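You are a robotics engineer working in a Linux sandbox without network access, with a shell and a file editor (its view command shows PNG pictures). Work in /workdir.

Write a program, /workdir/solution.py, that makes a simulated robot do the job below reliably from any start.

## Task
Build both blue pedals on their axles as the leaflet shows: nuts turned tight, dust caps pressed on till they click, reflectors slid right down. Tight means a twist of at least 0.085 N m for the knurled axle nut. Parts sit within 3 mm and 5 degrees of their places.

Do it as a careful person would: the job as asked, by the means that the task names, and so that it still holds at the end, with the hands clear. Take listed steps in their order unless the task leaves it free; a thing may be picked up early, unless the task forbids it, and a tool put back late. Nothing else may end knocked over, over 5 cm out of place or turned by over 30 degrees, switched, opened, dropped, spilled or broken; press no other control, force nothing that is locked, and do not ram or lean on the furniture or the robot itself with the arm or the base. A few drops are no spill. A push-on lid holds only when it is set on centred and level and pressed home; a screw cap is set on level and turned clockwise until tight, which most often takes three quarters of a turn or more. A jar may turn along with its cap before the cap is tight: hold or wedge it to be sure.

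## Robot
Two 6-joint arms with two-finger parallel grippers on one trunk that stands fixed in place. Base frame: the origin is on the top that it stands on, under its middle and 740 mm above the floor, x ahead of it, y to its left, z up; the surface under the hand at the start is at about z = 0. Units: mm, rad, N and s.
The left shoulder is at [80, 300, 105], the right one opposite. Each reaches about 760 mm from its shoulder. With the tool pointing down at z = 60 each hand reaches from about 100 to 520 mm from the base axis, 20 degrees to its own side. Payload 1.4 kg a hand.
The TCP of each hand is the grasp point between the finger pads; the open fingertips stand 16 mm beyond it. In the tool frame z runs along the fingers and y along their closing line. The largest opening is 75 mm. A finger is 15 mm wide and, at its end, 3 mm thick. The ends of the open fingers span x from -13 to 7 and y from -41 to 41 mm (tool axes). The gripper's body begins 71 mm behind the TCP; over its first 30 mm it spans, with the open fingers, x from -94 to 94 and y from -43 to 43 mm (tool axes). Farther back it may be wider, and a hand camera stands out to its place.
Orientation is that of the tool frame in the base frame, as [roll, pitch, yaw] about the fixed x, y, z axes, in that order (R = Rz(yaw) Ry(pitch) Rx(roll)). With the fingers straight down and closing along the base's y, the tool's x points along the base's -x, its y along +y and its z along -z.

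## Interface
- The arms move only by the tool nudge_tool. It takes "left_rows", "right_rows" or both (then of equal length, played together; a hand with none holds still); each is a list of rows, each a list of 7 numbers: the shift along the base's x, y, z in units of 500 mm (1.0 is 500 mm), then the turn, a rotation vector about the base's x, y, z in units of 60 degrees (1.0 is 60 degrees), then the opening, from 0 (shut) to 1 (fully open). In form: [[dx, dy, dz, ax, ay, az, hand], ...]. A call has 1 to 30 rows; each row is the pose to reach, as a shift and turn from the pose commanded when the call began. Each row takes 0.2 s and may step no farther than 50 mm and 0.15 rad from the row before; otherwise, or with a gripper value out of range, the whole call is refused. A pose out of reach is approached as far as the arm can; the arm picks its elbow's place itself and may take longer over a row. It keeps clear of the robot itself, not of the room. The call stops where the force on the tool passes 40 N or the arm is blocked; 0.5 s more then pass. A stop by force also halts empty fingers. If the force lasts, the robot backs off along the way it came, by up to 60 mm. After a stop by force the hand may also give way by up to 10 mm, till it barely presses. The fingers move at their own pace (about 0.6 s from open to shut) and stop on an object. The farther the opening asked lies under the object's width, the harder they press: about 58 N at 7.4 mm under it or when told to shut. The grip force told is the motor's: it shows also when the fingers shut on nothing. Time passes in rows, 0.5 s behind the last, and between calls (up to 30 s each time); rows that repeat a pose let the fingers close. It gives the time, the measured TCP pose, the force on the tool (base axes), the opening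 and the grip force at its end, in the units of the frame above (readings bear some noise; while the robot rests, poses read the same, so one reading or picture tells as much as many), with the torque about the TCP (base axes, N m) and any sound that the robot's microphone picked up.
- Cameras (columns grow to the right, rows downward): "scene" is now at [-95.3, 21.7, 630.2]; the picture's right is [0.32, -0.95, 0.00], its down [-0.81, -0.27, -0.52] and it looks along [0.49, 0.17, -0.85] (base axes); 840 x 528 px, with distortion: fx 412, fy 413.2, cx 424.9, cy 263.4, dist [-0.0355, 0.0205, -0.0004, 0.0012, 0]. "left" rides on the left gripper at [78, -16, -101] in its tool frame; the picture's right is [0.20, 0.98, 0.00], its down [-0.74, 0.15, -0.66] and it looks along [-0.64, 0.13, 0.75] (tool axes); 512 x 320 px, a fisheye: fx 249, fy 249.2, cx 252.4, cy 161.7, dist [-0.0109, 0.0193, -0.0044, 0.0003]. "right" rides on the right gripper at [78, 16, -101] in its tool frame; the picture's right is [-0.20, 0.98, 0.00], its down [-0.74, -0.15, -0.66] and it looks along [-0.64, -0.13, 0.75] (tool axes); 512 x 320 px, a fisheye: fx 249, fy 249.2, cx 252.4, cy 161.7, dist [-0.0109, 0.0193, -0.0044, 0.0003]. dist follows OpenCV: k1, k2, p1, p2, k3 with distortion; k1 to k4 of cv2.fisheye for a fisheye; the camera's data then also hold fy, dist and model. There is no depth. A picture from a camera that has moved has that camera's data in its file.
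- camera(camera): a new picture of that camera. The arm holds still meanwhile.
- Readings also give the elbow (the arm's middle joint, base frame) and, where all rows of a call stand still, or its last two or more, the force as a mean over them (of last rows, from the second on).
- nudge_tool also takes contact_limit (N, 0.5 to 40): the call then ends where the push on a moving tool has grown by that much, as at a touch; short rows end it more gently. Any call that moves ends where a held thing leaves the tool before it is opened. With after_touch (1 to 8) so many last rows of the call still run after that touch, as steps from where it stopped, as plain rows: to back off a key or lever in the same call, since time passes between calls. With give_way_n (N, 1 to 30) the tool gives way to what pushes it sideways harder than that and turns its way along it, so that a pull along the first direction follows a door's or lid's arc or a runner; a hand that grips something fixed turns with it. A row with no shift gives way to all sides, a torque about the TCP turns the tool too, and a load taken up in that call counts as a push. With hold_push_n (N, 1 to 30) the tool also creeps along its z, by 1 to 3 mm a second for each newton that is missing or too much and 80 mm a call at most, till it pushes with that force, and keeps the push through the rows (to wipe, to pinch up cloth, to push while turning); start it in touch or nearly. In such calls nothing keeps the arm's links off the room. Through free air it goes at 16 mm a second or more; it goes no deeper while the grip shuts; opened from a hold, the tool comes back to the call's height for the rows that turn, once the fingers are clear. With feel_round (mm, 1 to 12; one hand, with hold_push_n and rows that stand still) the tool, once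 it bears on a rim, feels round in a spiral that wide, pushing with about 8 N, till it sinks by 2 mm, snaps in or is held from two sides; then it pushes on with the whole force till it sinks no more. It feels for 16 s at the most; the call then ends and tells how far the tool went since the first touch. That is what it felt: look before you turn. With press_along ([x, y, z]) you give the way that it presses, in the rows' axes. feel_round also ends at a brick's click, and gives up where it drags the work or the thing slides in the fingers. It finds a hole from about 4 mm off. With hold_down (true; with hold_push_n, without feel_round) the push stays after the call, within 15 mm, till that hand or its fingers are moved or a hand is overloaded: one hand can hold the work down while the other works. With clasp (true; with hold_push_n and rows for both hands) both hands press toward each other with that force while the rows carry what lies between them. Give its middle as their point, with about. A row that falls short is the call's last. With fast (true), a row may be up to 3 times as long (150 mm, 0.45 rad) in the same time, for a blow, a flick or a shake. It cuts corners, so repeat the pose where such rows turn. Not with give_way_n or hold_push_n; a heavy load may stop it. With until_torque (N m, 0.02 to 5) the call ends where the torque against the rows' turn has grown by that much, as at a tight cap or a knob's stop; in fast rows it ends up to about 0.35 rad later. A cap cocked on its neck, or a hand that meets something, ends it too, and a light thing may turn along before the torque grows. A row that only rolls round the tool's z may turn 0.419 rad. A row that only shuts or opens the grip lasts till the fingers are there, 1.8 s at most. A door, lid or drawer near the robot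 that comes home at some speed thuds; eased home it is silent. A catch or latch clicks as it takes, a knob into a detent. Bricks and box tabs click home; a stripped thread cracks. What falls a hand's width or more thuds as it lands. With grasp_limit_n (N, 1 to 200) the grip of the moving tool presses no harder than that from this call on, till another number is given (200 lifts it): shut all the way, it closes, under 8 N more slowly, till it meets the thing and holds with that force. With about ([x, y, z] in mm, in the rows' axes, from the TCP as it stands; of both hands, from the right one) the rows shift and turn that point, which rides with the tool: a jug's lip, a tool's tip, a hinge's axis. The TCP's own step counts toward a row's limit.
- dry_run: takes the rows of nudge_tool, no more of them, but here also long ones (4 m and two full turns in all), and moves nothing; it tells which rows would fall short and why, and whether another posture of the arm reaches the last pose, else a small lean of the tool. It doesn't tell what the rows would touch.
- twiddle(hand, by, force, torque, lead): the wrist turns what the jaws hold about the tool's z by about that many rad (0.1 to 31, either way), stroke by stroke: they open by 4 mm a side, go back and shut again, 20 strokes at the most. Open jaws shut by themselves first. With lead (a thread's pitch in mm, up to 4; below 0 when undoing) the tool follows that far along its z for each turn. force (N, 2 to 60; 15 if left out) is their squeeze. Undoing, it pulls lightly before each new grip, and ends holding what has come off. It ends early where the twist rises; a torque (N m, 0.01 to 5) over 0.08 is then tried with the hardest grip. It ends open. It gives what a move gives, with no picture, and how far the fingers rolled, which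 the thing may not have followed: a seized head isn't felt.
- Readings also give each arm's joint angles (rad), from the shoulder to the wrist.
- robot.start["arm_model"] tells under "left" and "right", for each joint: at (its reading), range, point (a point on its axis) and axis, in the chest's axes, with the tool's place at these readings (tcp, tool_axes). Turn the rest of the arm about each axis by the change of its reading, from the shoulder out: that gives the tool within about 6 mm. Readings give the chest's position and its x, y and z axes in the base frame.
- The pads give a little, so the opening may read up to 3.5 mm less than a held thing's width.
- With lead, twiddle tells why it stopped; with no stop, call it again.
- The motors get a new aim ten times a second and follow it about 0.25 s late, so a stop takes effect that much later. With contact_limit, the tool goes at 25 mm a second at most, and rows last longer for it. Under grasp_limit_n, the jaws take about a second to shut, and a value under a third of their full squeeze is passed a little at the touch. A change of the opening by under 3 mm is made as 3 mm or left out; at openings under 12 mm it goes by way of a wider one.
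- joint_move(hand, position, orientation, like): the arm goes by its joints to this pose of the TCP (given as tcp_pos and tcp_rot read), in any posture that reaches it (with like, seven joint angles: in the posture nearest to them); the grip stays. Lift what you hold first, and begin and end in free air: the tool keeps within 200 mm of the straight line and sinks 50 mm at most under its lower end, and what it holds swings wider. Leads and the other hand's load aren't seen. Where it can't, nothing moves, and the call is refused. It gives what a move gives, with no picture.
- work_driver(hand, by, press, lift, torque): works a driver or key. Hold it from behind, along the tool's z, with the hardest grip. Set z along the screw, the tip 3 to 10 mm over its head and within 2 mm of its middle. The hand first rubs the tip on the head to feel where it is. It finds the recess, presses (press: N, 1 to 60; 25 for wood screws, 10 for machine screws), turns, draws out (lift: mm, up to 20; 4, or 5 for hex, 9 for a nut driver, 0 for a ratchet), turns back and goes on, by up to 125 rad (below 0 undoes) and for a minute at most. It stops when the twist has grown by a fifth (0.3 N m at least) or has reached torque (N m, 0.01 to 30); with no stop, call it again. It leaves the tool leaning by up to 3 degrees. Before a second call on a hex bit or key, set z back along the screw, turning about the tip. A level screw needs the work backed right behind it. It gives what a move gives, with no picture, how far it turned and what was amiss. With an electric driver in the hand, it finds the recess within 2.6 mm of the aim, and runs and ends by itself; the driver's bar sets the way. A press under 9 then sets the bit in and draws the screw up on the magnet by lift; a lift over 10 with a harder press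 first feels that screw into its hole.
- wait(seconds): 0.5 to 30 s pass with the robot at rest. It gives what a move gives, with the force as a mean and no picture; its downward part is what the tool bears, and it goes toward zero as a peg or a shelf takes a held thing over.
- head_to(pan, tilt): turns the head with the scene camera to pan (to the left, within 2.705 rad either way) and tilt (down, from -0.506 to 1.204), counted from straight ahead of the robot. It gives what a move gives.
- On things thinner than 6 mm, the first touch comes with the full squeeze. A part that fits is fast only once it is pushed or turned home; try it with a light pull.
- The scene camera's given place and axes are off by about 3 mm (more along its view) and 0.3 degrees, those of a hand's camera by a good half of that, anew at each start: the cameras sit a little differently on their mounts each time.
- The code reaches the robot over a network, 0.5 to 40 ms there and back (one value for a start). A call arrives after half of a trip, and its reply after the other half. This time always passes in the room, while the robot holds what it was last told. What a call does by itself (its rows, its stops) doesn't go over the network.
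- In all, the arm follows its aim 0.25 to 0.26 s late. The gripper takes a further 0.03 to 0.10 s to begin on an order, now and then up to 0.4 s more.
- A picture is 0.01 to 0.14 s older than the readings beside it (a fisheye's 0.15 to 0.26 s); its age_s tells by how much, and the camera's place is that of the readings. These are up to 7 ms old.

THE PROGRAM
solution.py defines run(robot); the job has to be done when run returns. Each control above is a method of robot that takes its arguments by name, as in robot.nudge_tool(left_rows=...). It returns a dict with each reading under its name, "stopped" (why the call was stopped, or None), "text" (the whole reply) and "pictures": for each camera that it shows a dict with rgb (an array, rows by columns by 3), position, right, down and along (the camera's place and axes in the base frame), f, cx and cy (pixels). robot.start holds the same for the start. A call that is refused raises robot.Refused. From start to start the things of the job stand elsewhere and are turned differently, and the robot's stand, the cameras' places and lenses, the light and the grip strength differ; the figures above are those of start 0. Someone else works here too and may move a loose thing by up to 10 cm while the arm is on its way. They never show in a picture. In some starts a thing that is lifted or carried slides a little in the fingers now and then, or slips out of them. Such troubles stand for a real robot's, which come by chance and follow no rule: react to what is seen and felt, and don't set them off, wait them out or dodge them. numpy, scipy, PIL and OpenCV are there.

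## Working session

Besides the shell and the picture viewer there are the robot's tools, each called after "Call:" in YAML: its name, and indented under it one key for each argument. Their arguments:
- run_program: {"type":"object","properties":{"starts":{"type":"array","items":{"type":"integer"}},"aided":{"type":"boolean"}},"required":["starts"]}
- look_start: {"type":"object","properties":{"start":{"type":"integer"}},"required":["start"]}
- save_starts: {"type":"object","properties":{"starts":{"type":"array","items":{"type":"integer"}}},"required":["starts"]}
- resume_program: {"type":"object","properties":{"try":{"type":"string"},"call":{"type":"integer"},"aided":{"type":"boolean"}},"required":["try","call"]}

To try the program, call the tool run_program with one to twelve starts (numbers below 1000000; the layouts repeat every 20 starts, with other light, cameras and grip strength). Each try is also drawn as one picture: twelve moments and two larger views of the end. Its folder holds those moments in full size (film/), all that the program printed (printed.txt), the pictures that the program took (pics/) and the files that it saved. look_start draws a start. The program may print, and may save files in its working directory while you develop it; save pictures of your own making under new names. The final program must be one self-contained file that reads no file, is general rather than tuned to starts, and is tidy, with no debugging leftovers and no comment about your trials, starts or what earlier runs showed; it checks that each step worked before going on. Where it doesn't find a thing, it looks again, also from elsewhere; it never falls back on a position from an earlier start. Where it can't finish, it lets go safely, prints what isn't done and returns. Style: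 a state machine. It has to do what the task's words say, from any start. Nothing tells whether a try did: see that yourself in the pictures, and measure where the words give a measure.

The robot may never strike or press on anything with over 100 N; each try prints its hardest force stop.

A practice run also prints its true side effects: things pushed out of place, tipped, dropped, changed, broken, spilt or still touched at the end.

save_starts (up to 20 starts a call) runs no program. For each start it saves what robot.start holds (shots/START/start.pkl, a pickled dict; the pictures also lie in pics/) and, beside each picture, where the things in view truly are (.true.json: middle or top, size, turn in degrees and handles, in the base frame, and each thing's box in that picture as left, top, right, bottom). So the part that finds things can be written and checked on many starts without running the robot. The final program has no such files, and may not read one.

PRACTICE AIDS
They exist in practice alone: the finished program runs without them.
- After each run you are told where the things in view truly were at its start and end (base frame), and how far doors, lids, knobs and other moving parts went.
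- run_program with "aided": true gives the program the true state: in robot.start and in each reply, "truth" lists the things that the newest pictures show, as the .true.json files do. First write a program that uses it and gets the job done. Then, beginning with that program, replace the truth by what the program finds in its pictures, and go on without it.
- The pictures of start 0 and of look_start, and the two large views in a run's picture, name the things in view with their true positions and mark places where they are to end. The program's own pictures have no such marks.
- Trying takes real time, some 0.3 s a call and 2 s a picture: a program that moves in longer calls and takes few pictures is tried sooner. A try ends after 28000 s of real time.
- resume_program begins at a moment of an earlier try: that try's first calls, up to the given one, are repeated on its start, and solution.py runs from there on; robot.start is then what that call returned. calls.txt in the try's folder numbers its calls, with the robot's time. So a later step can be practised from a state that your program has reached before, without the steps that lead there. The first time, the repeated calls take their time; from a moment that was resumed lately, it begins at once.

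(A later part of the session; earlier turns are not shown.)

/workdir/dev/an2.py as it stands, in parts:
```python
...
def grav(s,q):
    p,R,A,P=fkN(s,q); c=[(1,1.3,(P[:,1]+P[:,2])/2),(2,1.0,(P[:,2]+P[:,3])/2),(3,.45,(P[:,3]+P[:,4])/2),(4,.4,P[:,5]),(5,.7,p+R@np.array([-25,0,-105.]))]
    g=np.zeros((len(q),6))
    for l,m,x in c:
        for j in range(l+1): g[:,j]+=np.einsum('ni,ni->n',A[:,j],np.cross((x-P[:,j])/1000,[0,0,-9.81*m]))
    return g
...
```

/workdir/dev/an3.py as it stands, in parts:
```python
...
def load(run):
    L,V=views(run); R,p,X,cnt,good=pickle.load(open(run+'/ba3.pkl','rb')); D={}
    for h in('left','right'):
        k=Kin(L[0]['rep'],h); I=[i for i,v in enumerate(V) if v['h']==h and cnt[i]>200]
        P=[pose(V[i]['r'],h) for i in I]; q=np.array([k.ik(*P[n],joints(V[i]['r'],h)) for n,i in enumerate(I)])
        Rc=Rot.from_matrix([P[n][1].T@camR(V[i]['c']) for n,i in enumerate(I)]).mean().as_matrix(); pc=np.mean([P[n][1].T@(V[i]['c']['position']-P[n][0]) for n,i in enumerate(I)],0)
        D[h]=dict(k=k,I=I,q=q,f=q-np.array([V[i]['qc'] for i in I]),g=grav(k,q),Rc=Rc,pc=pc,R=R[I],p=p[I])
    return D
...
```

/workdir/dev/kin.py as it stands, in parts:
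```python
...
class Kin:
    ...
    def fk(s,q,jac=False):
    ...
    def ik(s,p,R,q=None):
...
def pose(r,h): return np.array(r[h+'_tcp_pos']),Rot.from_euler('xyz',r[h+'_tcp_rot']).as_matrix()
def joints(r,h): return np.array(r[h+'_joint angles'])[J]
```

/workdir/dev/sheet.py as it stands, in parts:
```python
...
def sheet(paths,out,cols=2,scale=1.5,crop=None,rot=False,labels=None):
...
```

```bash
cd /workdir; cat dev/exlib.py dev/exlib2.py dev/e3.py; cat dev/an2.py dev/an3.py
```

```text
import numpy as np, pickle, os
from scipy.spatial.transform import Rotation as Rot
np.set_printoptions(precision=2, suppress=True, linewidth=200)
DOWN=np.diag([-1.,1,-1])
def Rz(a): return Rot.from_euler('z',a,degrees=True).as_matrix()
def Ry(a): return Rot.from_euler('y',a,degrees=True).as_matrix()
def Rx(a): return Rot.from_euler('x',a,degrees=True).as_matrix()
class X:
    def __init__(s,robot):
        s.r=robot; s.last=robot.start; s.log=[]; s.open={h:robot.start[h+'_width']/75 for h in('left','right')}
        s.keep('start',robot.start)
    def keep(s,tag,rep,**kw):
        if 'left_tcp_pos' in rep: s.last=rep
        s.log.append(dict(tag=tag,rep=rep,**kw)); return rep
    def pose(s,h):
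        return np.array(s.last[h+'_tcp_pos'],float), Rot.from_euler('xyz',s.last[h+'_tcp_rot']).as_matrix()
    def rel(s,h,d,rv=(0,0,0),op=None,step=35,hold=0,**kw):
        d=np.array(d,float); rv=np.array(rv,float)
        if op is not None: s.open[h]=op
        n=int(max(1,np.ceil(np.linalg.norm(d)/step),np.ceil(np.linalg.norm(rv)/0.12)))
        k=int(np.ceil(n/25))
        for _ in range(k):
            m=int(np.ceil(n/k))
            rows=[list(d/k*(i+1)/m/500)+list(rv/k*(i+1)/m/np.radians(60))+[min(1,s.open[h])] for i in range(m)]
            rows+=[rows[-1]]*hold
            rep=s.keep('nudge',s.r.nudge_tool(**{h+'_rows':[[float(x) for x in r] for r in rows]},**kw),h=h,d=d/k,rv=rv/k)
            if rep['stopped']: print('STOP',rep['stopped']); break
        return rep
    def go(s,h,p,R,n=2,**kw):
        for i in range(n):
            p0,R0=s.pose(h)
            s.rel(h,np.array(p)-p0,Rot.from_matrix(R@R0.T).as_rotvec(),**kw)
        p0,R0=s.pose(h)
        print('go',h,np.array(p),'err',p0-p,np.degrees(Rot.from_matrix(R0@R.T).as_rotvec()),'F',s.last[h+'_force'])
    def pic(s,c,tag=''):
        rep=s.r.camera(camera=c); s.keep('pic '+tag,rep,cam=c); return rep['pictures'][c]
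    def save(s):
        pickle.dump(s.log,open('log.pkl','wb'))
class Y(X):
    def __init__(s,robot):
        super().__init__(robot); s.K={h:Kin(robot.start,h) for h in('left','right')}; s.qc={}
    def jm(s,h,p,R):
        r=s.keep('jm',s.r.joint_move(hand=h,position=[float(v) for v in p],orientation=[float(v) for v in Rot.from_matrix(R).as_euler('xyz')]),h=h)
        s.qc[h]=s.K[h].ik(np.array(p,float),R); s.log[-1]['qc']=s.qc[h].copy(); return r
    def toq(s,h,q,n=None,hold=0,op=None,tag='toq',**kw):
        k=s.K[h]; q0=s.qc[h]; p0,R0=k.fk(q0); p1,R1=k.fk(q)
        if op is not None: s.open[h]=op
        n=int(max(n or 1,np.ceil(np.linalg.norm(p1-p0)/30),np.ceil(np.linalg.norm(Rot.from_matrix(R1@R0.T).as_rotvec())/0.1)))
        rows=[]
        for i in range(n):
            p,R=k.fk(q0+(q-q0)*(i+1)/n); rows.append([float(v) for v in np.r_[(p-p0)/500,Rot.from_matrix(R@R0.T).as_rotvec()/np.radians(60),min(1,s.open[h])]])
        rows+=[rows[-1]]*hold
        r=s.keep(tag,s.r.nudge_tool(**{h+'_rows':rows},**kw),h=h,qc=q.copy(),n=n,hold=hold); s.qc[h]=q.copy()
        ex=[l for l in r['text'].split('\n') if not l.startswith(('left_','right_','chest','head','time','left joints','right joints'))]
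        if ex: print(ex)
        return r

def run(robot):
    x=Y(robot)
    try: main(robot,x)
    finally: x.save()
def main(robot,x):
    rng=np.random.default_rng(1)
    def lean(t,yaw): return Rz(yaw)@Ry(-t)@DOWN
    x.jm('left',(400,290,170),lean(15,0)); x.jm('right',(400,-290,170),lean(15,0))
    x.keep('head',robot.head_to(pan=0.0,tilt=0.95)); x.pic('scene')
    for h,sg in(('left',1),('right',-1)):
        k=x.K[h]; n=0
        while n<22:
            p=np.array([rng.uniform(200,420),rng.uniform(-60,260) if sg>0 else rng.uniform(-230,100),rng.uniform(165,220)])
            az=np.degrees(np.arctan2(p[1]-300*sg,p[0]-60))
            R=lean(rng.uniform(0,35),az+rng.uniform(-80,80)); q=k.ik(p,R)
            if k.margin(q)<0.1: continue
            q1=x.qc[h]
            if min(k.fk(q1+(q-q1)*t)[0][2] for t in np.linspace(0,1,8))<163: continue
            x.toq(h,q,tag='cal',hold=4); x.pic(h,'cal'); n+=1
            if n%3==0:
                for i in range(3):
                    x.toq(h,q+rng.uniform(-1,1,6)*np.array([.025,.035,.035,.06,.06,.06]),tag='cal',hold=4,n=2); x.pic(h,'cal')
        x.toq(h,k.ik(np.array([300,330*sg,200.]),lean(15,0)))
    x.pic('scene')
from sfm import *
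from plot import *
from scipy.optimize import least_squares
np.set_printoptions(precision=1, suppress=True, linewidth=220)
def rodrN(a,t):
    K=np.array([[0,-a[2],a[1]],[a[2],0,-a[0]],[-a[1],a[0],0]]); return np.eye(3)+np.sin(t)[:,None,None]*K+(1-np.cos(t))[:,None,None]*(K@K)
def fkN(s,q):
    n=len(q); R=np.tile(np.eye(3),(n,1,1)); t=np.zeros((n,3)); A=[];P=[]
    for i in range(6):
        A.append(R@s.ax[i]); P.append(R@s.pt[i]+t); Ri=rodrN(s.ax[i],q[:,i]-s.at[i]); t=t+np.einsum('nij,nj->ni',R,s.pt[i]-Ri@s.pt[i]); R=R@Ri
    return R@s.tcp+t,R@s.R,np.stack(A,1),np.stack(P,1)
def grav(s,q):
    p,R,A,P=fkN(s,q); c=[(1,1.3,(P[:,1]+P[:,2])/2),(2,1.0,(P[:,2]+P[:,3])/2),(3,.45,(P[:,3]+P[:,4])/2),(4,.4,P[:,5]),(5,.7,p+R@np.array([-25,0,-105.]))]
    g=np.zeros((len(q),6))
    for l,m,x in c:
        for j in range(l+1): g[:,j]+=np.einsum('ni,ni->n',A[:,j],np.cross((x-P[:,j])/1000,[0,0,-9.81*m]))
    return g
if __name__=='__main__':
  ims=[]
  for run in sys.argv[1:]:
    L,V=views(run); R,p,X,cnt,good=pickle.load(open(run+'/ba.pkl','rb')); D={}
    for h in('left','right'):
        k=Kin(L[0]['rep'],h); I=[i for i,v in enumerate(V) if v['h']==h and cnt[i]>200]
        P=[pose(V[i]['r'],h) for i in I]; q=np.array([k.ik(*P[n],joints(V[i]['r'],h)) for n,i in enumerate(I)])
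        Rc=Rot.from_matrix([P[n][1].T@camR(V[i]['c']) for n,i in enumerate(I)]).mean().as_matrix(); pc=np.mean([P[n][1].T@(V[i]['c']['position']-P[n][0]) for n,i in enumerate(I)],0)
        D[h]=dict(k=k,I=I,q=q,f=q-np.array([V[i]['qc'] for i in I]),g=grav(k,q),Rc=Rc,pc=pc)
    def pred(x,h):
        d=D[h]; m=x[7:31] if h=='left' else x[31:55]
        q=d['q']+m[0:6]*1e-3+d['g']*m[6:12]*1e-3+d['f']*m[12:18]; tp,tR,A,P=fkN(d['k'],q)
        G=Rot.from_rotvec(x[:3]*1e-3).as_matrix(); Rw=G@R[d['I']]; pw=((p[d['I']]-[330,0,0])*(1+x[6]*1e-3))@G.T+[330,0,0]+x[3:6]
        Rt=Rw@(Rot.from_rotvec(m[18:21]*1e-3).as_matrix()@d['Rc']).T; pt=pw-Rt@(d['pc']+m[21:24])
        er=Rot.from_matrix(Rt@tR.transpose(0,2,1)).as_rotvec(); ep=pt-tp
        Jm=np.concatenate([np.cross(A,tp[:,None]-P),A],2).transpose(0,2,1)
        return ep,er,np.linalg.solve(Jm,np.c_[ep,er][...,None])[...,0]
    pri=np.r_[[50]*3,[20]*3,30,np.tile(np.r_[[60]*6,[10]*6,[.5]*6,[3]*3,[1.7]*3],2)]
    def res(x): return np.concatenate([np.r_[pred(x,h)[0].ravel()/0.6,pred(x,h)[1].ravel()/0.003] for h in D]+[x/pri])
    s=least_squares(res,np.zeros(55),x_scale=pri,loss='soft_l1'); x=s.x; print(run,'gauge',x[:7])
    for h,m in(('left',x[7:31]),('right',x[31:])):
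        ep,er,eq=pred(x,h); print(h,'off',m[:6],'flex',m[6:12],'play%',100*m[12:18],'mount',m[18:]); print('   rms',ep.std(0).round(2).tolist(),np.degrees(er.std(0)).round(2).tolist(),eq.std(0)*1000,'g',D[h]['g'].mean(0))
        D[h]['e']=(eq+D[h]['f']*m[12:18])*1000; D[h]['eq']=eq*1000
    for j in range(6): ims.append(panel([(d['f'][:,j]*1000,d['e'][:,j]) for d in D.values()],f'j{j+1} err vs fric',W=320,H=250))
    for j in range(6): ims.append(panel([(d['q'][:,j],d['eq'][:,j]) for d in D.values()],f'j{j+1} res vs q',W=320,H=250))
    G=Rot.from_rotvec(x[:3]*1e-3).as_matrix(); f=lambda P:((P-[330,0,0])*(1+x[6]*1e-3))@G.T+[330,0,0]+x[3:6]
    pickle.dump((G@R,f(p),f(X),cnt,good),open(run+'/ba2.pkl','wb'))
  grid(ims,'v/a.png',6)
from an2 import *
import copy
def load(run):
    L,V=views(run); R,p,X,cnt,good=pickle.load(open(run+'/ba3.pkl','rb')); D={}
    for h in('left','right'):
        k=Kin(L[0]['rep'],h); I=[i for i,v in enumerate(V) if v['h']==h and cnt[i]>200]
        P=[pose(V[i]['r'],h) for i in I]; q=np.array([k.ik(*P[n],joints(V[i]['r'],h)) for n,i in enumerate(I)])
        Rc=Rot.from_matrix([P[n][1].T@camR(V[i]['c']) for n,i in enumerate(I)]).mean().as_matrix(); pc=np.mean([P[n][1].T@(V[i]['c']['position']-P[n][0]) for n,i in enumerate(I)],0)
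        D[h]=dict(k=k,I=I,q=q,f=q-np.array([V[i]['qc'] for i in I]),g=grav(k,q),Rc=Rc,pc=pc,R=R[I],p=p[I])
    return D
def fit(d,blocks):
    names=[];pri=[]
    for n,p in blocks.items(): names+=[n]*len(p); pri+=list(p)
    names=np.array(names); pri=np.array(pri,float)
    def pred(x):
        g=lambda n,k=6: x[names==n] if n in blocks else np.zeros(k)
        k=copy.copy(d['k']); l=g('len',4)
        k.pt=k.pt.copy(); 
        for i,(a,b) in enumerate(((1,2),(2,3),(3,4),(5,6))):
            u=(d['k'].pt[b] if b<6 else d['k'].tcp)-d['k'].pt[a]; u=u/np.linalg.norm(u)*l[i]; k.pt[b:]+=u; k.tcp=k.tcp+u
        q=d['q']+g('off')*1e-3+d['g']*g('flex')*1e-3+d['f']*g('play')+(d['q']-d['k'].at)*g('gain')*1e-3; tp,tR,A,P=fkN(k,q)
        b=g('base'); Rb=Rot.from_rotvec(b[:3]*1e-3).as_matrix()
        tp=(tp-k.pt[0])@Rb.T+k.pt[0]+b[3:]; tR=Rb@tR
        lean=Rot.from_rotvec(A[:,1]*(g('lean',2)[0]+g('lean',2)[1]*d['g'][:,1:2])*1e-3).as_matrix()
        tp=np.einsum('nij,nj->ni',lean,tp-k.pt[0])+k.pt[0]; tR=lean@tR
        m=g('mount'); Rt=d['R']@(Rot.from_rotvec(m[:3]*1e-3).as_matrix()@d['Rc']).T; pt=d['p']-Rt@(d['pc']+m[3:])
        return pt-tp,Rot.from_matrix(Rt@tR.transpose(0,2,1)).as_rotvec()
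    res=lambda x:np.r_[pred(x)[0].ravel()/0.4,pred(x)[1].ravel()/0.0015,x/pri]
    s=least_squares(res,np.zeros(len(pri)),x_scale=pri,loss='soft_l1'); ep,er=pred(s.x)
    print('cost %.0f'%s.cost,np.sqrt((ep**2).mean(0)).round(2).tolist(),np.degrees(np.sqrt((er**2).mean(0))).round(2).tolist(),*[f'{n} {s.x[names==n]*(100 if n=="play" else 1)}' for n in blocks])
if __name__=='__main__':
    D=load(sys.argv[1]); b=dict(off=[60]*6,flex=[10]*6,play=[.5]*6,mount=[3]*3+[1.7]*3)
    for h in D:
        for ex in ({},dict(base=[20]*3+[10]*3),dict(len=[5]*4),dict(gain=[20]*6),dict(lean=[20,5]),dict(mount=[30]*3+[20]*3),dict(base=[20]*3+[10]*3,len=[5]*4,gain=[20]*6,lean=[20,5])):
            fit(D[h],{**b,**ex})
```

View /workdir/start0/pics/000_scene.png

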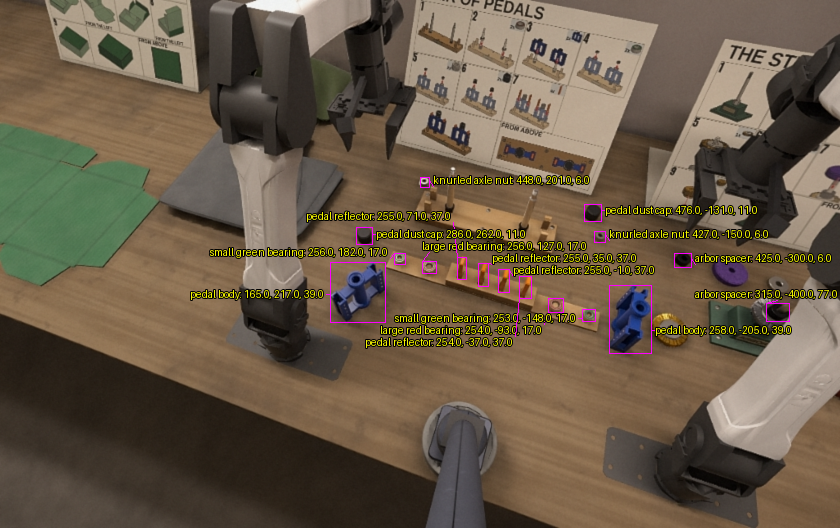

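```bash
cd /workdir; ls runs/003_start0/pics | head -80; cat dev/sheet.py dev/sfm.py dev/ortho.py dev/gauge.py; cat shots/0/pics/000_scene.true.json | head -c 2500
```

```text
000_left.json
000_left.png
000_right.json
000_right.png
000_scene.json
000_scene.png
004_left.json
004_left.png
008_left.json
008_left.png
011_left.json
011_left.png
014_left.json
014_left.png
018_left.json
018_left.png
021_left.json
021_left.png
024_left.json
024_left.png
030_left.json
030_left.png
033_left.json
033_left.png
037_left.json
037_left.png
040_left.json
040_left.png
043_left.json
043_left.png
051_right.json
051_right.png
055_right.json
055_right.png
058_right.json
058_right.png
062_right.json
062_right.png
068_right.json
068_right.png
069_scene.json
069_scene.png
import sys, cv2, numpy as np
def sheet(paths,out,cols=2,scale=1.5,crop=None,rot=False,labels=None):
    ims=[]
    for i,p in enumerate(paths):
        im=cv2.imread(p) if isinstance(p,str) else p
        if crop: im=im[crop[1]:crop[3],crop[0]:crop[2]]
        if rot: im=im[::-1,::-1]
        im=cv2.resize(np.ascontiguousarray(im),None,fx=scale,fy=scale,interpolation=cv2.INTER_CUBIC)
        t=labels[i] if labels else (p.split('/')[-1][:-4] if isinstance(p,str) else str(i))
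        cv2.putText(im,t,(4,14),0,0.5,(0,255,255),1,cv2.LINE_AA)
        ims.append(im)
    H=max(i.shape[0] for i in ims); W=max(i.shape[1] for i in ims)
    ims=[cv2.copyMakeBorder(i,0,H-i.shape[0],0,W-i.shape[1],0) for i in ims]
    while len(ims)%cols: ims.append(np.zeros_like(ims[0]))
    cv2.imwrite(out,np.vstack([np.hstack(ims[i:i+cols]) for i in range(0,len(ims),cols)]))
import sys; sys.path.insert(0,'/workdir/dev')
from geo import *
from kin import *
import scipy.sparse as sp
from scipy.sparse.linalg import spsolve
np.set_printoptions(precision=2, suppress=True, linewidth=200)
def views(run):
    L=pickle.load(open(run+'/log.pkl','rb')); V=[]; last=None
    for e in L:
        if 'left_tcp_pos' in e['rep']: last=e
        if e['tag'].startswith('pic') and e['cam']!='scene':
            h=e['cam']; V.append(dict(h=h,c=e['rep']['pictures'][h],r=last['rep'],qc=last.get('qc')))
    return L,V
def fingermask(V,h):
    S=np.array([cv2.cvtColor(v['c']['rgb'],cv2.COLOR_RGB2GRAY) for v in V if v['h']==h]).astype(float)
    m=(np.percentile(S,80,axis=0)>88)&(S.std(0)>12)
    m=cv2.morphologyEx(m.astype(np.uint8),cv2.MORPH_CLOSE,np.ones((5,5),np.uint8))
    return cv2.erode(m,np.ones((9,9),np.uint8))
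if __name__=='__main__':
    run=sys.argv[1]
    L,V=views(run); M={h:fingermask(V,h) for h in('left','right')}
    cv2.imwrite('v/mask.png',np.hstack([M['left'],M['right']])*255)
    planes=[(np.array([560,420,8.]),np.array([0,-1,0.]),np.array([-1,0,0.]),800,440),
            (np.array([535+290*np.sin(.4),330,290*np.cos(.4)]),np.array([0,-1,0.]),np.array([-np.sin(.4),0,-np.cos(.4)]),800,300)]
    sift=cv2.SIFT_create(contrastThreshold=0.008,edgeThreshold=8); res=0.6
    for v in V:
        v['f']=[]; g=cv2.cvtColor(v['c']['rgb'],cv2.COLOR_RGB2GRAY)
        for o,a,b,W,H in planes:
            A,B=np.meshgrid(np.arange(0,W,res),np.arange(0,H,res)); P=o+A.reshape(-1,1)*a+B.reshape(-1,1)*b
            uv=proj(v['c'],P).reshape(*A.shape,2).astype(np.float32)
            im=cv2.remap(g,uv[...,0],uv[...,1],cv2.INTER_CUBIC); m=cv2.remap(M[v['h']],uv[...,0],uv[...,1],cv2.INTER_NEAREST)
            m=cv2.erode(m,np.ones((13,13),np.uint8))
            kp=sift.detect(im,m*255); seen=set(); k2=[]
            for k in sorted(kp,key=lambda k:-k.response):
                if (k.pt) in seen or k.size<3: continue
                seen.add(k.pt); k.angle=0; k2.append(k)
            kp,d=sift.compute(im,k2[:900])
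            if d is None: v['f'].append(None); continue
            xy=np.array([k.pt for k in kp])*res; P=o+xy[:,:1]*a+xy[:,1:]*b
            d=np.sqrt(d/d.sum(1,keepdims=True))
            v['f'].append((xy,proj(v['c'],P),d.astype(np.float32),P))
    par={}
    def find(a):
        while par.setdefault(a,a)!=a: par[a]=par[par[a]]; a=par[a]
        return a
    nm=0
    for i in range(len(V)):
      for j in range(i):
        mm=[]
        for pl in range(2):
            a,b=V[i]['f'][pl],V[j]['f'][pl]
            if a is None or b is None or len(a[0])<3 or len(b[0])<3: continue
            D=np.sqrt(np.maximum(0,2-2*a[2]@b[2].T)); D[np.linalg.norm(a[0][:,None]-b[0][None],axis=2)>60]=2
            o=np.argsort(D,1)[:,:2]; r=np.arange(len(D)); ok=(D[r,o[:,0]]<0.7*D[r,o[:,1]])&(D[r,o[:,0]]<0.4)&(D.argmin(0)[o[:,0]]==r)
            mm+=[(pl,k,o[k,0]) for k in np.nonzero(ok)[0]]
        if len(mm)<20: continue
        ra=ray_c(V[i]['c'],[V[i]['f'][p][1][k] for p,k,l in mm]); rb=ray_c(V[j]['c'],[V[j]['f'][p][1][l] for p,k,l in mm])
        E,inl=cv2.findEssentialMat(ra[:,:2]/ra[:,2:],rb[:,:2]/rb[:,2:],np.eye(3),cv2.RANSAC,0.999,0.004)
        if inl is None or inl.sum()<16: continue
        for (p,k,l),ok in zip(mm,inl.ravel()):
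            if ok: par[find((i,p,k))]=find((j,p,l)); nm+=1
    tr={}
    for a in list(par): tr.setdefault(find(a),[]).append(a)
    tr=[t for t in tr.values() if len(t)>=3 and len({a[0] for a in t})==len(t)]
    obs=np.array([(a[0],n,*V[a[0]]['f'][a[1]][1][a[2]]) for n,t in enumerate(tr) for a in t])
    X=np.array([np.mean([V[a[0]]['f'][a[1]][3][a[2]] for a in t],0) for t in tr])
    print(nm,len(tr),len(obs),np.bincount(obs[:,0].astype(int)))
    pickle.dump((obs,X),open(run+'/tracks.pkl','wb'))
from sfm import *
from sheet import sheet
class O:
    def __init__(s,run,f='ba.pkl'):
        s.L,s.V=views(run); s.R,s.p,s.X,s.cnt,s.good=pickle.load(open(run+'/'+f,'rb')); s.M={h:fingermask(s.V,h) for h in('left','right')}
    def plane(s,o,a,b,W,H,res=0.15,sel=None,nmax=25,grid=0,med=False):
        o,a,b=map(lambda v:np.array(v,float),(o,a,b))
        A,B=np.meshgrid(np.arange(-W/2,W/2,res),np.arange(-H/2,H/2,res)); P=o+A.reshape(-1,1)*a+B.reshape(-1,1)*b
        n=np.cross(b,a); sc=[]
        for i,v in enumerate(s.V):
            d=s.p[i]-o; uv=proj(v['c'],o,s.R[i],s.p[i])[0]; r=np.linalg.norm(d)
            if 0<uv[0]<511 and 0<uv[1]<319 and s.M[v['h']][int(uv[1]),int(uv[0])] and d@n>0 and (sel is None or sel(d/r)): sc.append((-(d@n/r)/r,i))
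        acc=0;den=1e-6
        for _,i in sorted(sc)[:nmax]:
            v=s.V[i]; uv=proj(v['c'],P,s.R[i],s.p[i]).reshape(*A.shape,2).astype(np.float32)
            im=cv2.remap(v['c']['rgb'],uv[...,0],uv[...,1],cv2.INTER_LANCZOS4).astype(np.float32); m=cv2.remap(s.M[v['h']],uv[...,0],uv[...,1],cv2.INTER_NEAREST)
            acc=acc+im*m[...,None]; den=den+m[...,None]
        im=acc/den; im=np.clip(im*1.3,0,255).astype(np.uint8)[:,:,::-1].copy()
        if grid:
            for t in np.arange(-400,400,grid):
                u=int((t+W/2)/res); v=int((t+H/2)/res)
                cv2.line(im,(u,im.shape[0]-8),(u,im.shape[0]),(0,255,0),1); cv2.line(im,(0,v),(8,v),(0,255,0),1)
                cv2.putText(im,f'{t:g}',(u-8,im.shape[0]-11),0,0.35,(0,255,0),1); cv2.putText(im,f'{-t:g}',(10,v+4),0,0.35,(0,255,0),1)
        return im
    def top(s,x,y,z,W,H,yaw=0,**k):
        c,n=np.cos(np.radians(yaw)),np.sin(np.radians(yaw)); return s.plane((x,y,z),(n,-c,0),(-c,-n,0),W,H,**k)
from sfm import *
def gauge(run,T,off):
    T=np.array(T,float); off=np.array(off,float); B=T+np.c_[off[:,1],-off[:,0]]
    b=B[:,0]+1j*B[:,1]; t=T[:,0]+1j*T[:,1]; c=np.linalg.lstsq(np.c_[b,np.ones(len(b))],t,rcond=None)[0]
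    print('scale',abs(c[0])-1,'rot',np.degrees(np.angle(c[0])),'res',np.abs(c[0]*b+c[1]-t))
    R,p,X,cnt,good=pickle.load(open(run+'/ba.pkl','rb')); G=Rot.from_euler('z',np.angle(c[0])).as_matrix()
    f=lambda P:abs(c[0])*P@G.T+[c[1].real,c[1].imag,0]
    pickle.dump((G@R,f(p),f(X),cnt,good),open(run+'/ba3.pkl','wb'))
if __name__=='__main__':
    gauge('runs/006_start0',[(256,127),(256,182),(254,-93),(253,-148),(448,201),(427,-150),(286,262),(476,-131),(258,-205),(255,35)],
      [(-1.2,9.2),(-1.8,10.6),(.2,4.5),(.3,3.8),(2.5,12),(4.7,4.7),(-1,12),(5,4.7),(1,1.8),(-.7,7.2)])
{"time_s": 0.0, "things": [{"name": "large red bearing", "centre": [256.0, 127.0, 17.0], "size": [22.0, 22.0, 8.0], "yaw": -90.0, "tilt": 0, "foot_top_z": [13.0, 21.0], "box": [422, 261, 436, 273]}, {"name": "pedal body", "centre": [165.0, 217.0, 39.0], "size": [87.0, 30.0, 78.0], "yaw": 153.0, "tilt": 0, "foot_top_z": [0.0, 78.0], "box": [330, 262, 385, 322]}, {"name": "small green bearing", "centre": [256.0, 182.0, 17.0], "size": [19.0, 19.0, 7.0], "yaw": -90.0, "tilt": 0, "foot_top_z": [13.0, 20.0], "box": [394, 253, 405, 264]}, {"name": "pedal reflector", "centre": [255.0, 71.0, 37.0], "size": [7.0, 16.0, 64.0], "yaw": -90.0, "tilt": 0, "foot_top_z": [5.0, 69.0], "box": [457, 257, 466, 279]}, {"name": "pedal reflector", "centre": [255.0, 35.0, 37.0], "size": [7.0, 16.0, 64.0], "yaw": -90.0, "tilt": 0, "foot_top_z": [5.0, 69.0], "box": [478, 263, 488, 286]}, {"name": "large red bearing", "centre": [254.0, -93.0, 17.0], "size": [22.0, 22.0, 8.0], "yaw": -90.0, "tilt": 0, "foot_top_z": [13.0, 21.0], "box": [548, 298, 563, 312]}, {"name": "pedal body", "centre": [258.0, -205.0, 39.0], "size": [87.0, 30.0, 78.0], "yaw": 177.0, "tilt": 0, "foot_top_z": [0.0, 78.0], "box": [609, 285, 651, 353]}, {"name":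 "small green bearing", "centre": [253.0, -148.0, 17.0], "size": [19.0, 19.0, 7.0], "yaw": -90.0, "tilt": 0, "foot_top_z": [13.0, 20.0], "box": [582, 309, 595, 321]}, {"name": "pedal reflector", "centre": [255.0, -1.0, 37.0], "size": [7.0, 16.0, 64.0], "yaw": -90.0, "tilt": 0, "foot_top_z": [5.0, 69.0], "box": [498, 269, 509, 292]}, {"name": "pedal reflector", "centre": [254.0, -37.0, 37.0], "size": [7.0, 16.0, 64.0], "yaw": -90.0, "tilt": 0, "foot_top_z": [5.0, 69.0], "box": [519, 276, 531, 298]}, {"name": "knurled axle nut", "centre": [448.0, 201.0, 6.0], "size": [18.0, 18.0, 11.0], "yaw": 96.0, "tilt": 0, "foot_top_z": [0.0, 11.0], "box": [420, 177, 429, 187]}, {"name": "pedal dust cap", "centre": [286.0, 262.0, 11.0], "size": [27.0, 27.0, 21.0], "yaw": 53.0, "tilt": 0, "foot_top_z": [0.0, 21.0], "box": [356, 227, 372, 244]}, {"name": "knurled axle nut", "centre": [427.0, -150.0, 6.0], "size": [18.0, 18.0, 11.0], "yaw": 131.0, "tilt": 0, "foot_top_z": [0.0, 11.0], "box": [594, 231, 605, 242]}, {"name": "pedal dust cap", "centre": [476.0, -131.0, 11.0], "size": [27.0, 27.0, 21.0], "yaw": 128.0, "tilt": 0, "foot_top_z": [0.0, 21.0], "box": [584, 204, 601, 221]}, {"name": "arbor spacer", "centre": [425.0, -300.0, 6.0], "size": [24.0, 24.0, 12.0], "yaw": -90.0,
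```

```bash
cd /workdir; python3 -c "
import sys; sys.path.insert(0,'dev')
from sheet import sheet
import glob
P=sorted(glob.glob('runs/003_start0/pics/*_left.png'))[1:]
sheet(P[:6],'v/a.png',2,1.6,rot=True)
sheet(P[6:12],'v/b.png',2,1.6,rot=True)
"
```

```text
(no output)
```

View /workdir/v/a.png

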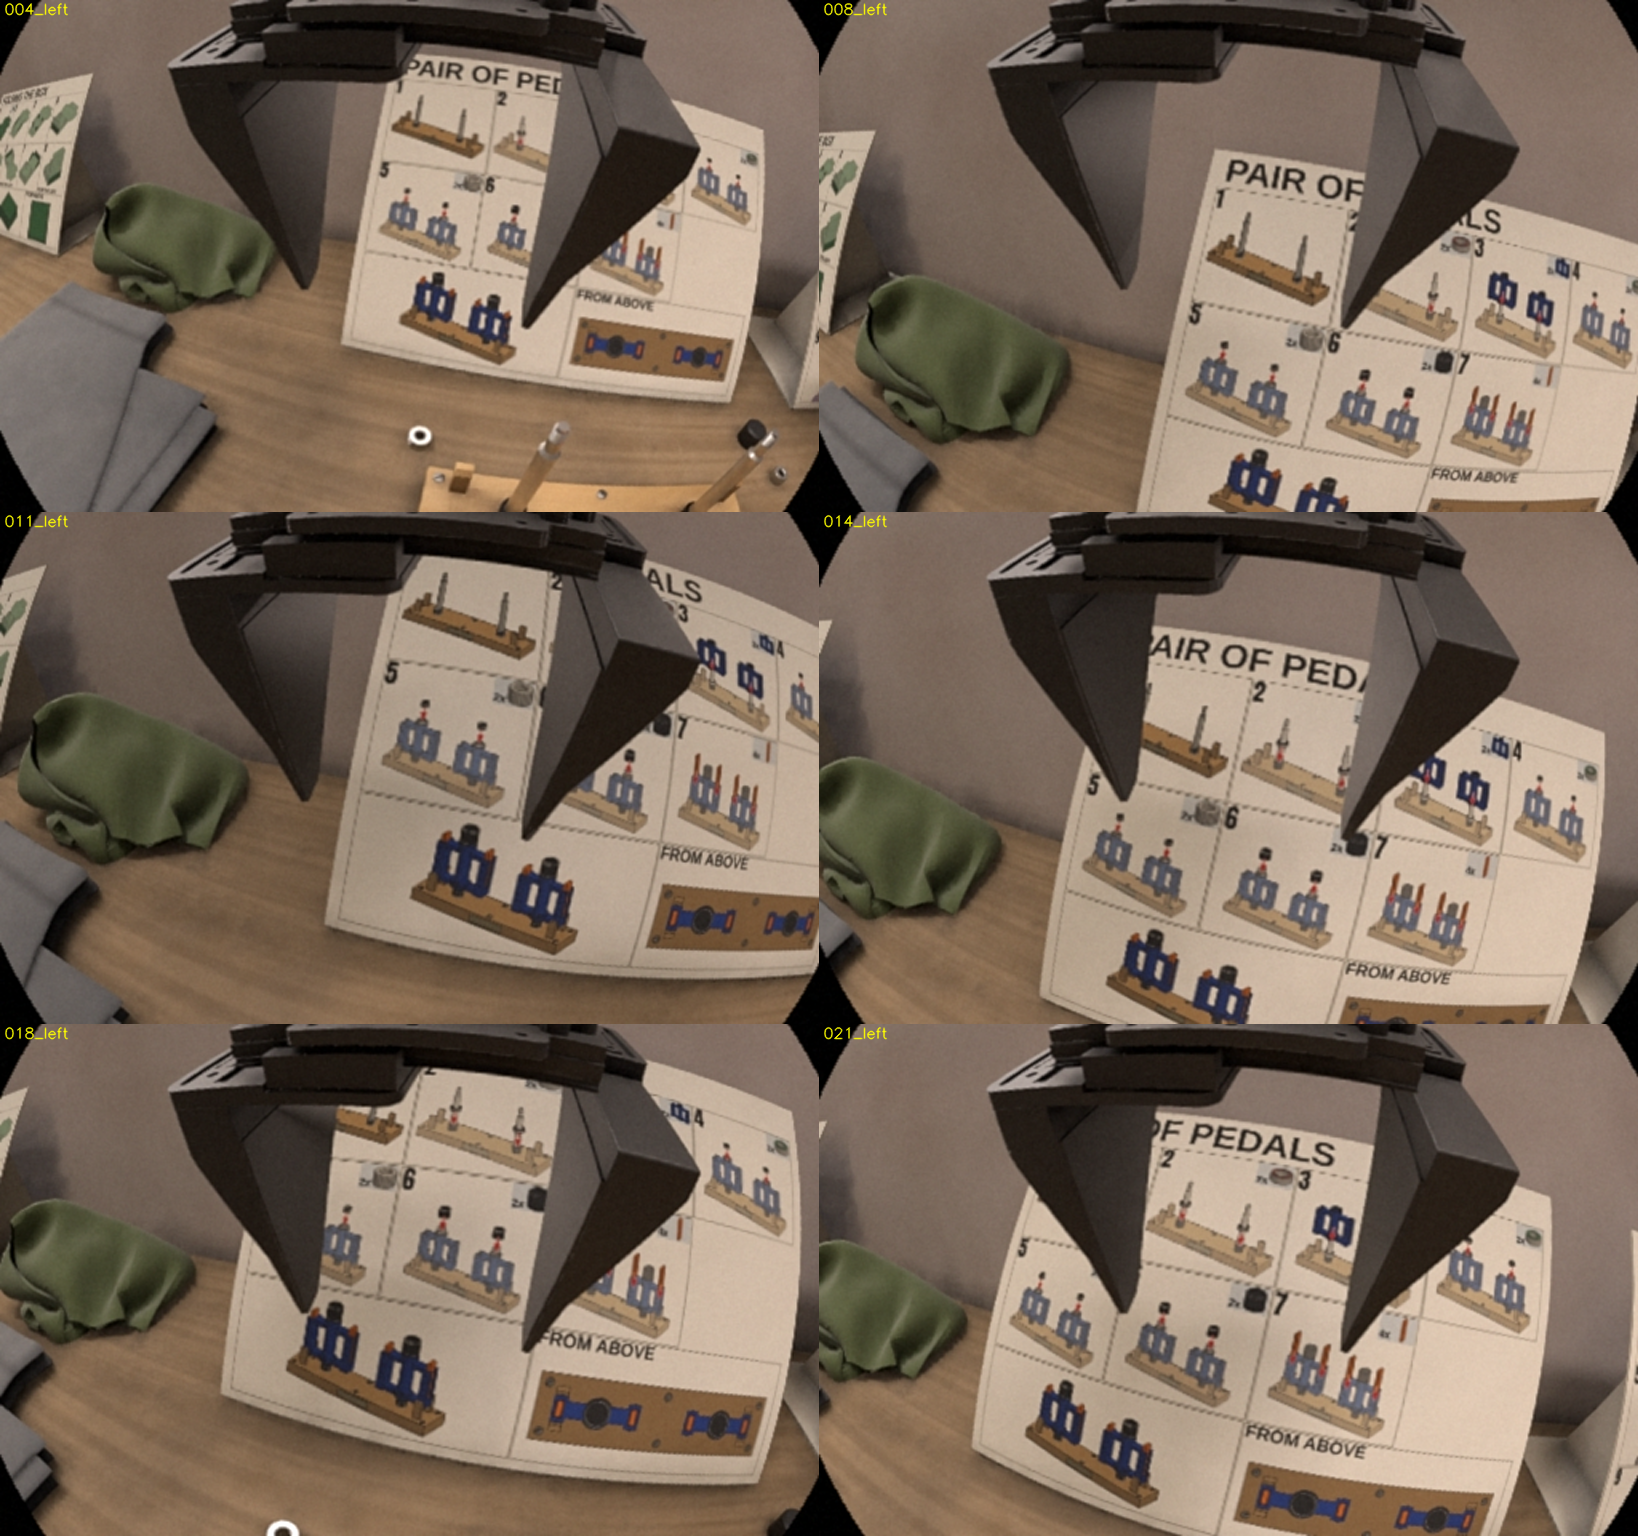

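View /workdir/v/b.png

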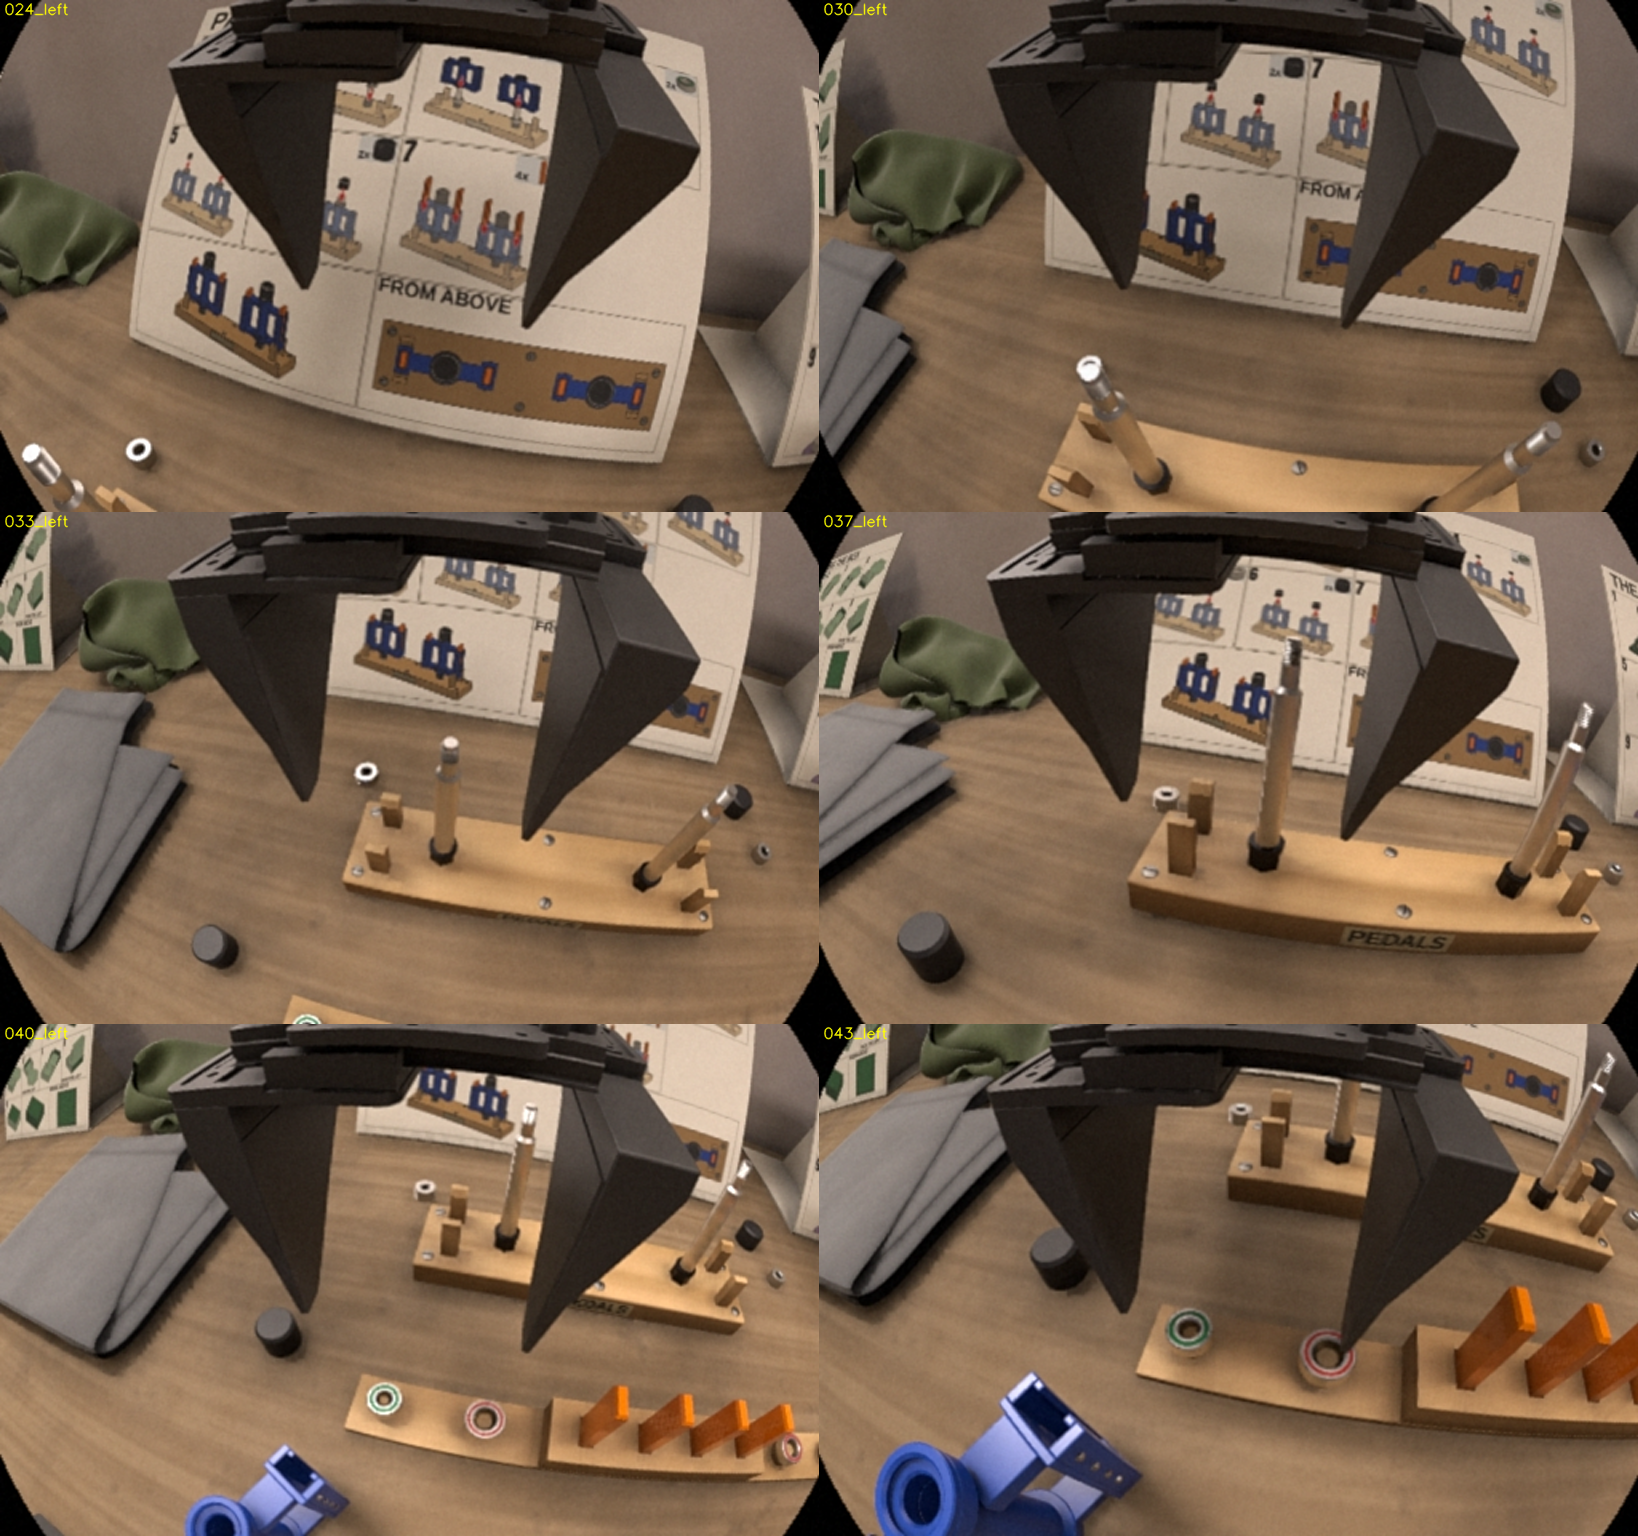

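```bash
cd /workdir; cat dev/e2.py; cat dev/plot.py; cat > dev/an4.py <<'E'
from an2 import *
np.set_printoptions(precision=2)
for run in ('runs/006_start0','runs/006_start7'):
    L=pickle.load(open(run+'/log.pkl','rb'))
    for h in('left','right'):
        k=Kin(L[0]['rep'],h); T=[];F=[];Q=[]
        for e in L:
            if e.get('h')==h and 'qc' in e and e.get('hold',0)>0:
                r=e['rep']; q=k.ik(*pose(r,h),joints(r,h)); _,_,Jm=k.fk(q,True); Jm[:3]/=1000
                T.append(Jm.T@np.r_[r[h+'_force'],r[h+'_ft_torque']]); F.append(q-e['qc']); Q.append(q)
        T=np.array(T);F=np.array(F); G=grav(k,np.array(Q))
        for j in range(6):
            A=np.c_[F[:,j],np.ones(len(F)),G[:,j]]; c=np.linalg.lstsq(A,T[:,j],rcond=None)[0]
            print(run[-6:],h,j+1,c,'res %.3f'%(A@c-T[:,j]).std(),'f range',np.percentile(F[:,j],[10,90])*1000)
print(L[5]['rep'].keys()); print(L[8]['rep']['text'])
E
python3 dev/an4.py
```

```text
def main(robot,x):
    import time
    rng=np.random.default_rng(0)
    def lean(t,yaw): return Rz(yaw)@Ry(-t)@DOWN
    x.jm('left',(400,290,170),lean(15,0)); x.jm('right',(400,-290,170),lean(15,0))
    h='left'; k=x.K[h]
    q0=k.ik(np.array([380,135,190.]),lean(25,-25)); x.toq(h,q0)
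    for d in list(np.arange(0,.06,.004))+list(np.arange(.06,-.06,-.004))+list(np.arange(-.06,0.001,.004)):
        x.toq(h,q0+d*np.array([1,.5,.5,1,1,1]),tag='sweep')
    for i in range(4): x.keep('wait',robot.wait(seconds=2),h=h,qc=x.qc[h].copy())
    for i in range(40):
        x.toq(h,q0+rng.uniform(-1,1,6)*np.array([.04,.03,.03,.06,.06,.06]),n=int(rng.choice([1,3])),hold=int(rng.choice([0,2])),tag='rand')
    for h,sg in(('left',1),('right',-1)):
        k=x.K[h]; n=0
        while n<36:
            p=np.array([rng.uniform(230,400),rng.uniform(-60,230) if sg>0 else rng.uniform(-200,100),rng.uniform(170,220)])
            az=np.degrees(np.arctan2(p[1]-300*sg,p[0]-60))
            R=lean(rng.uniform(0,25),az+rng.uniform(-70,70)); q=k.ik(p,R)
            if k.margin(q)<0.08: continue
            q1=x.qc[h]
            if min(k.fk(q1+(q-q1)*t)[0][2] for t in np.linspace(0,1,8))<165: continue
            x.toq(h,q,tag='cal'); x.pic(h,'cal'); n+=1
        x.toq(h,k.ik(np.array([300,330*sg,200.]),lean(15,0)))
    x.pic('scene')
    x.save()
import numpy as np, cv2
COL=[(200,60,0),(0,0,220),(0,150,0),(160,0,160),(0,150,200),(90,90,90)]
def panel(series,title='',W=400,H=300,lines=False):
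    im=np.full((H,W,3),255,np.uint8)
    xs=np.concatenate([np.asarray(s[0],float) for s in series]); ys=np.concatenate([np.asarray(s[1],float) for s in series])
    x0,x1,y0,y1=np.nanmin(xs),np.nanmax(xs),np.nanmin(ys),np.nanmax(ys); x1+=1e-9;y1+=1e-9
    f=lambda x,y:(int(40+(x-x0)/(x1-x0)*(W-50)),int(H-20-(y-y0)/(y1-y0)*(H-40)))
    for a,b,ax in((x0,x1,0),(y0,y1,1)):
        st=10**np.floor(np.log10((b-a)/3)); st*=5 if (b-a)/st>15 else 2 if (b-a)/st>7 else 1
        for t in np.arange(np.ceil(a/st)*st,b,st):
            p,q=(f(t,y0),f(t,y1)) if ax==0 else (f(x0,t),f(x1,t)); cv2.line(im,p,q,(225,225,225),1)
            cv2.putText(im,f'{t:.3g}' if abs(t)>1e-9 else '0',(p[0]-8,H-5) if ax==0 else (2,p[1]+4),0,0.35,(0,0,0),1,cv2.LINE_AA)
    for k,s in enumerate(series):
        P=[f(x,y) for x,y in zip(s[0],s[1]) if np.isfinite(x+y)]
        for p in P: cv2.circle(im,p,2,COL[k%6],-1,cv2.LINE_AA)
        if lines: cv2.polylines(im,[np.array(P)],False,COL[k%6],1,cv2.LINE_AA)
    cv2.putText(im,title,(45,13),0,0.45,(0,0,0),1,cv2.LINE_AA); return im
def grid(ims,out,cols=3):
    ims=list(ims)
    while len(ims)%cols: ims.append(np.full_like(ims[0],255))
    cv2.imwrite(out,np.vstack([np.hstack(ims[i:i+cols]) for i in range(0,len(ims),cols)]))
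start0 left 1 [26.18 -0.    0.  ] res 0.223 f range [-8.82  7.7 ]
start0 left 2 [-17.62  -0.23   0.08] res 0.466 f range [-21.11  20.62]
start0 left 3 [69.8  -0.04  0.01] res 0.507 f range [-17.65  26.75]
start0 left 4 [-18.92  -0.34   1.34] res 0.857 f range [-24.52  25.88]
start0 left 5 [0.26 0.04 0.43] res 0.157 f range [-17.41  17.61]
start0 left 6 [ 4.81  0.01 11.07] res 0.097 f range [-13.61  15.42]
start0 right 1 [33.14 -0.03  0.  ] res 0.244 f range [-6.71  5.51]
start0 right 2 [-19.28  -0.1    0.03] res 0.576 f range [-23.26  25.43]
start0 right 3 [78.46  8.2  -1.55] res 0.565 f range [-17.07  23.51]
start0 right 4 [-7.9  -0.94  2.09] res 1.087 f range [-24.06  24.27]
start0 right 5 [3.55 0.03 0.41] res 0.139 f range [-17.62  17.29]
start0 right 6 [ 0.88 -0.02  6.46] res 0.109 f range [-14.86  13.49]
start7 left 1 [13.54  0.02  0.  ] res 0.201 f range [-8.33  6.62]
start7 left 2 [-16.91  -0.52   0.12] res 0.489 f range [-21.29  23.34]
start7 left 3 [73.95  1.68 -0.31] res 0.579 f range [-17.94  26.46]
start7 left 4 [-25.9   -0.36   1.32] res 0.876 f range [-22.68  22.79]
start7 left 5 [ 4.36  0.01 -0.38] res 0.098 f range [-19.19  18.11]
start7 left 6 [ 4.41  0.01 12.02] res 0.090 f range [-15.15  16.54]
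start7 right 1 [28.72  0.04  0.  ] res 0.232 f range [-6.69  5.63]
start7 right 2 [-24.39  -0.03   0.03] res 0.501 f range [-25.03  22.83]
start7 right 3 [75.08 15.36 -2.89] res 0.697 f range [-15.77  28.94]
start7 right 4 [-1.86 -1.19  2.62] res 1.102 f range [-26.05  27.35]
start7 right 5 [ 2.07 -0.01 -0.17] res 0.110 f range [-20.95  19.49]
start7 right 6 [ 1.35 -0.01  3.55] res 0.113 f range [-14.53  12.26]
dict_keys(['stopped', 'text', 'time', 'left_tcp_pos', 'left_tcp_rot', 'left_force', 'left_mean force', 'left_ft_torque', 'left_width', 'left_gripper_force', 'left_joint angles', 'left_elbow', 'right_tcp_pos', 'right_tcp_rot', 'right_force', 'right_mean force', 'right_ft_torque', 'right_width', 'right_gripper_force', 'right_joint angles', 'right_elbow', "left joints allow a turn about the tool's z of", 'chest position', 'chest axes', 'head pan, tilt', 'truth', 'pictures'])
taken
```

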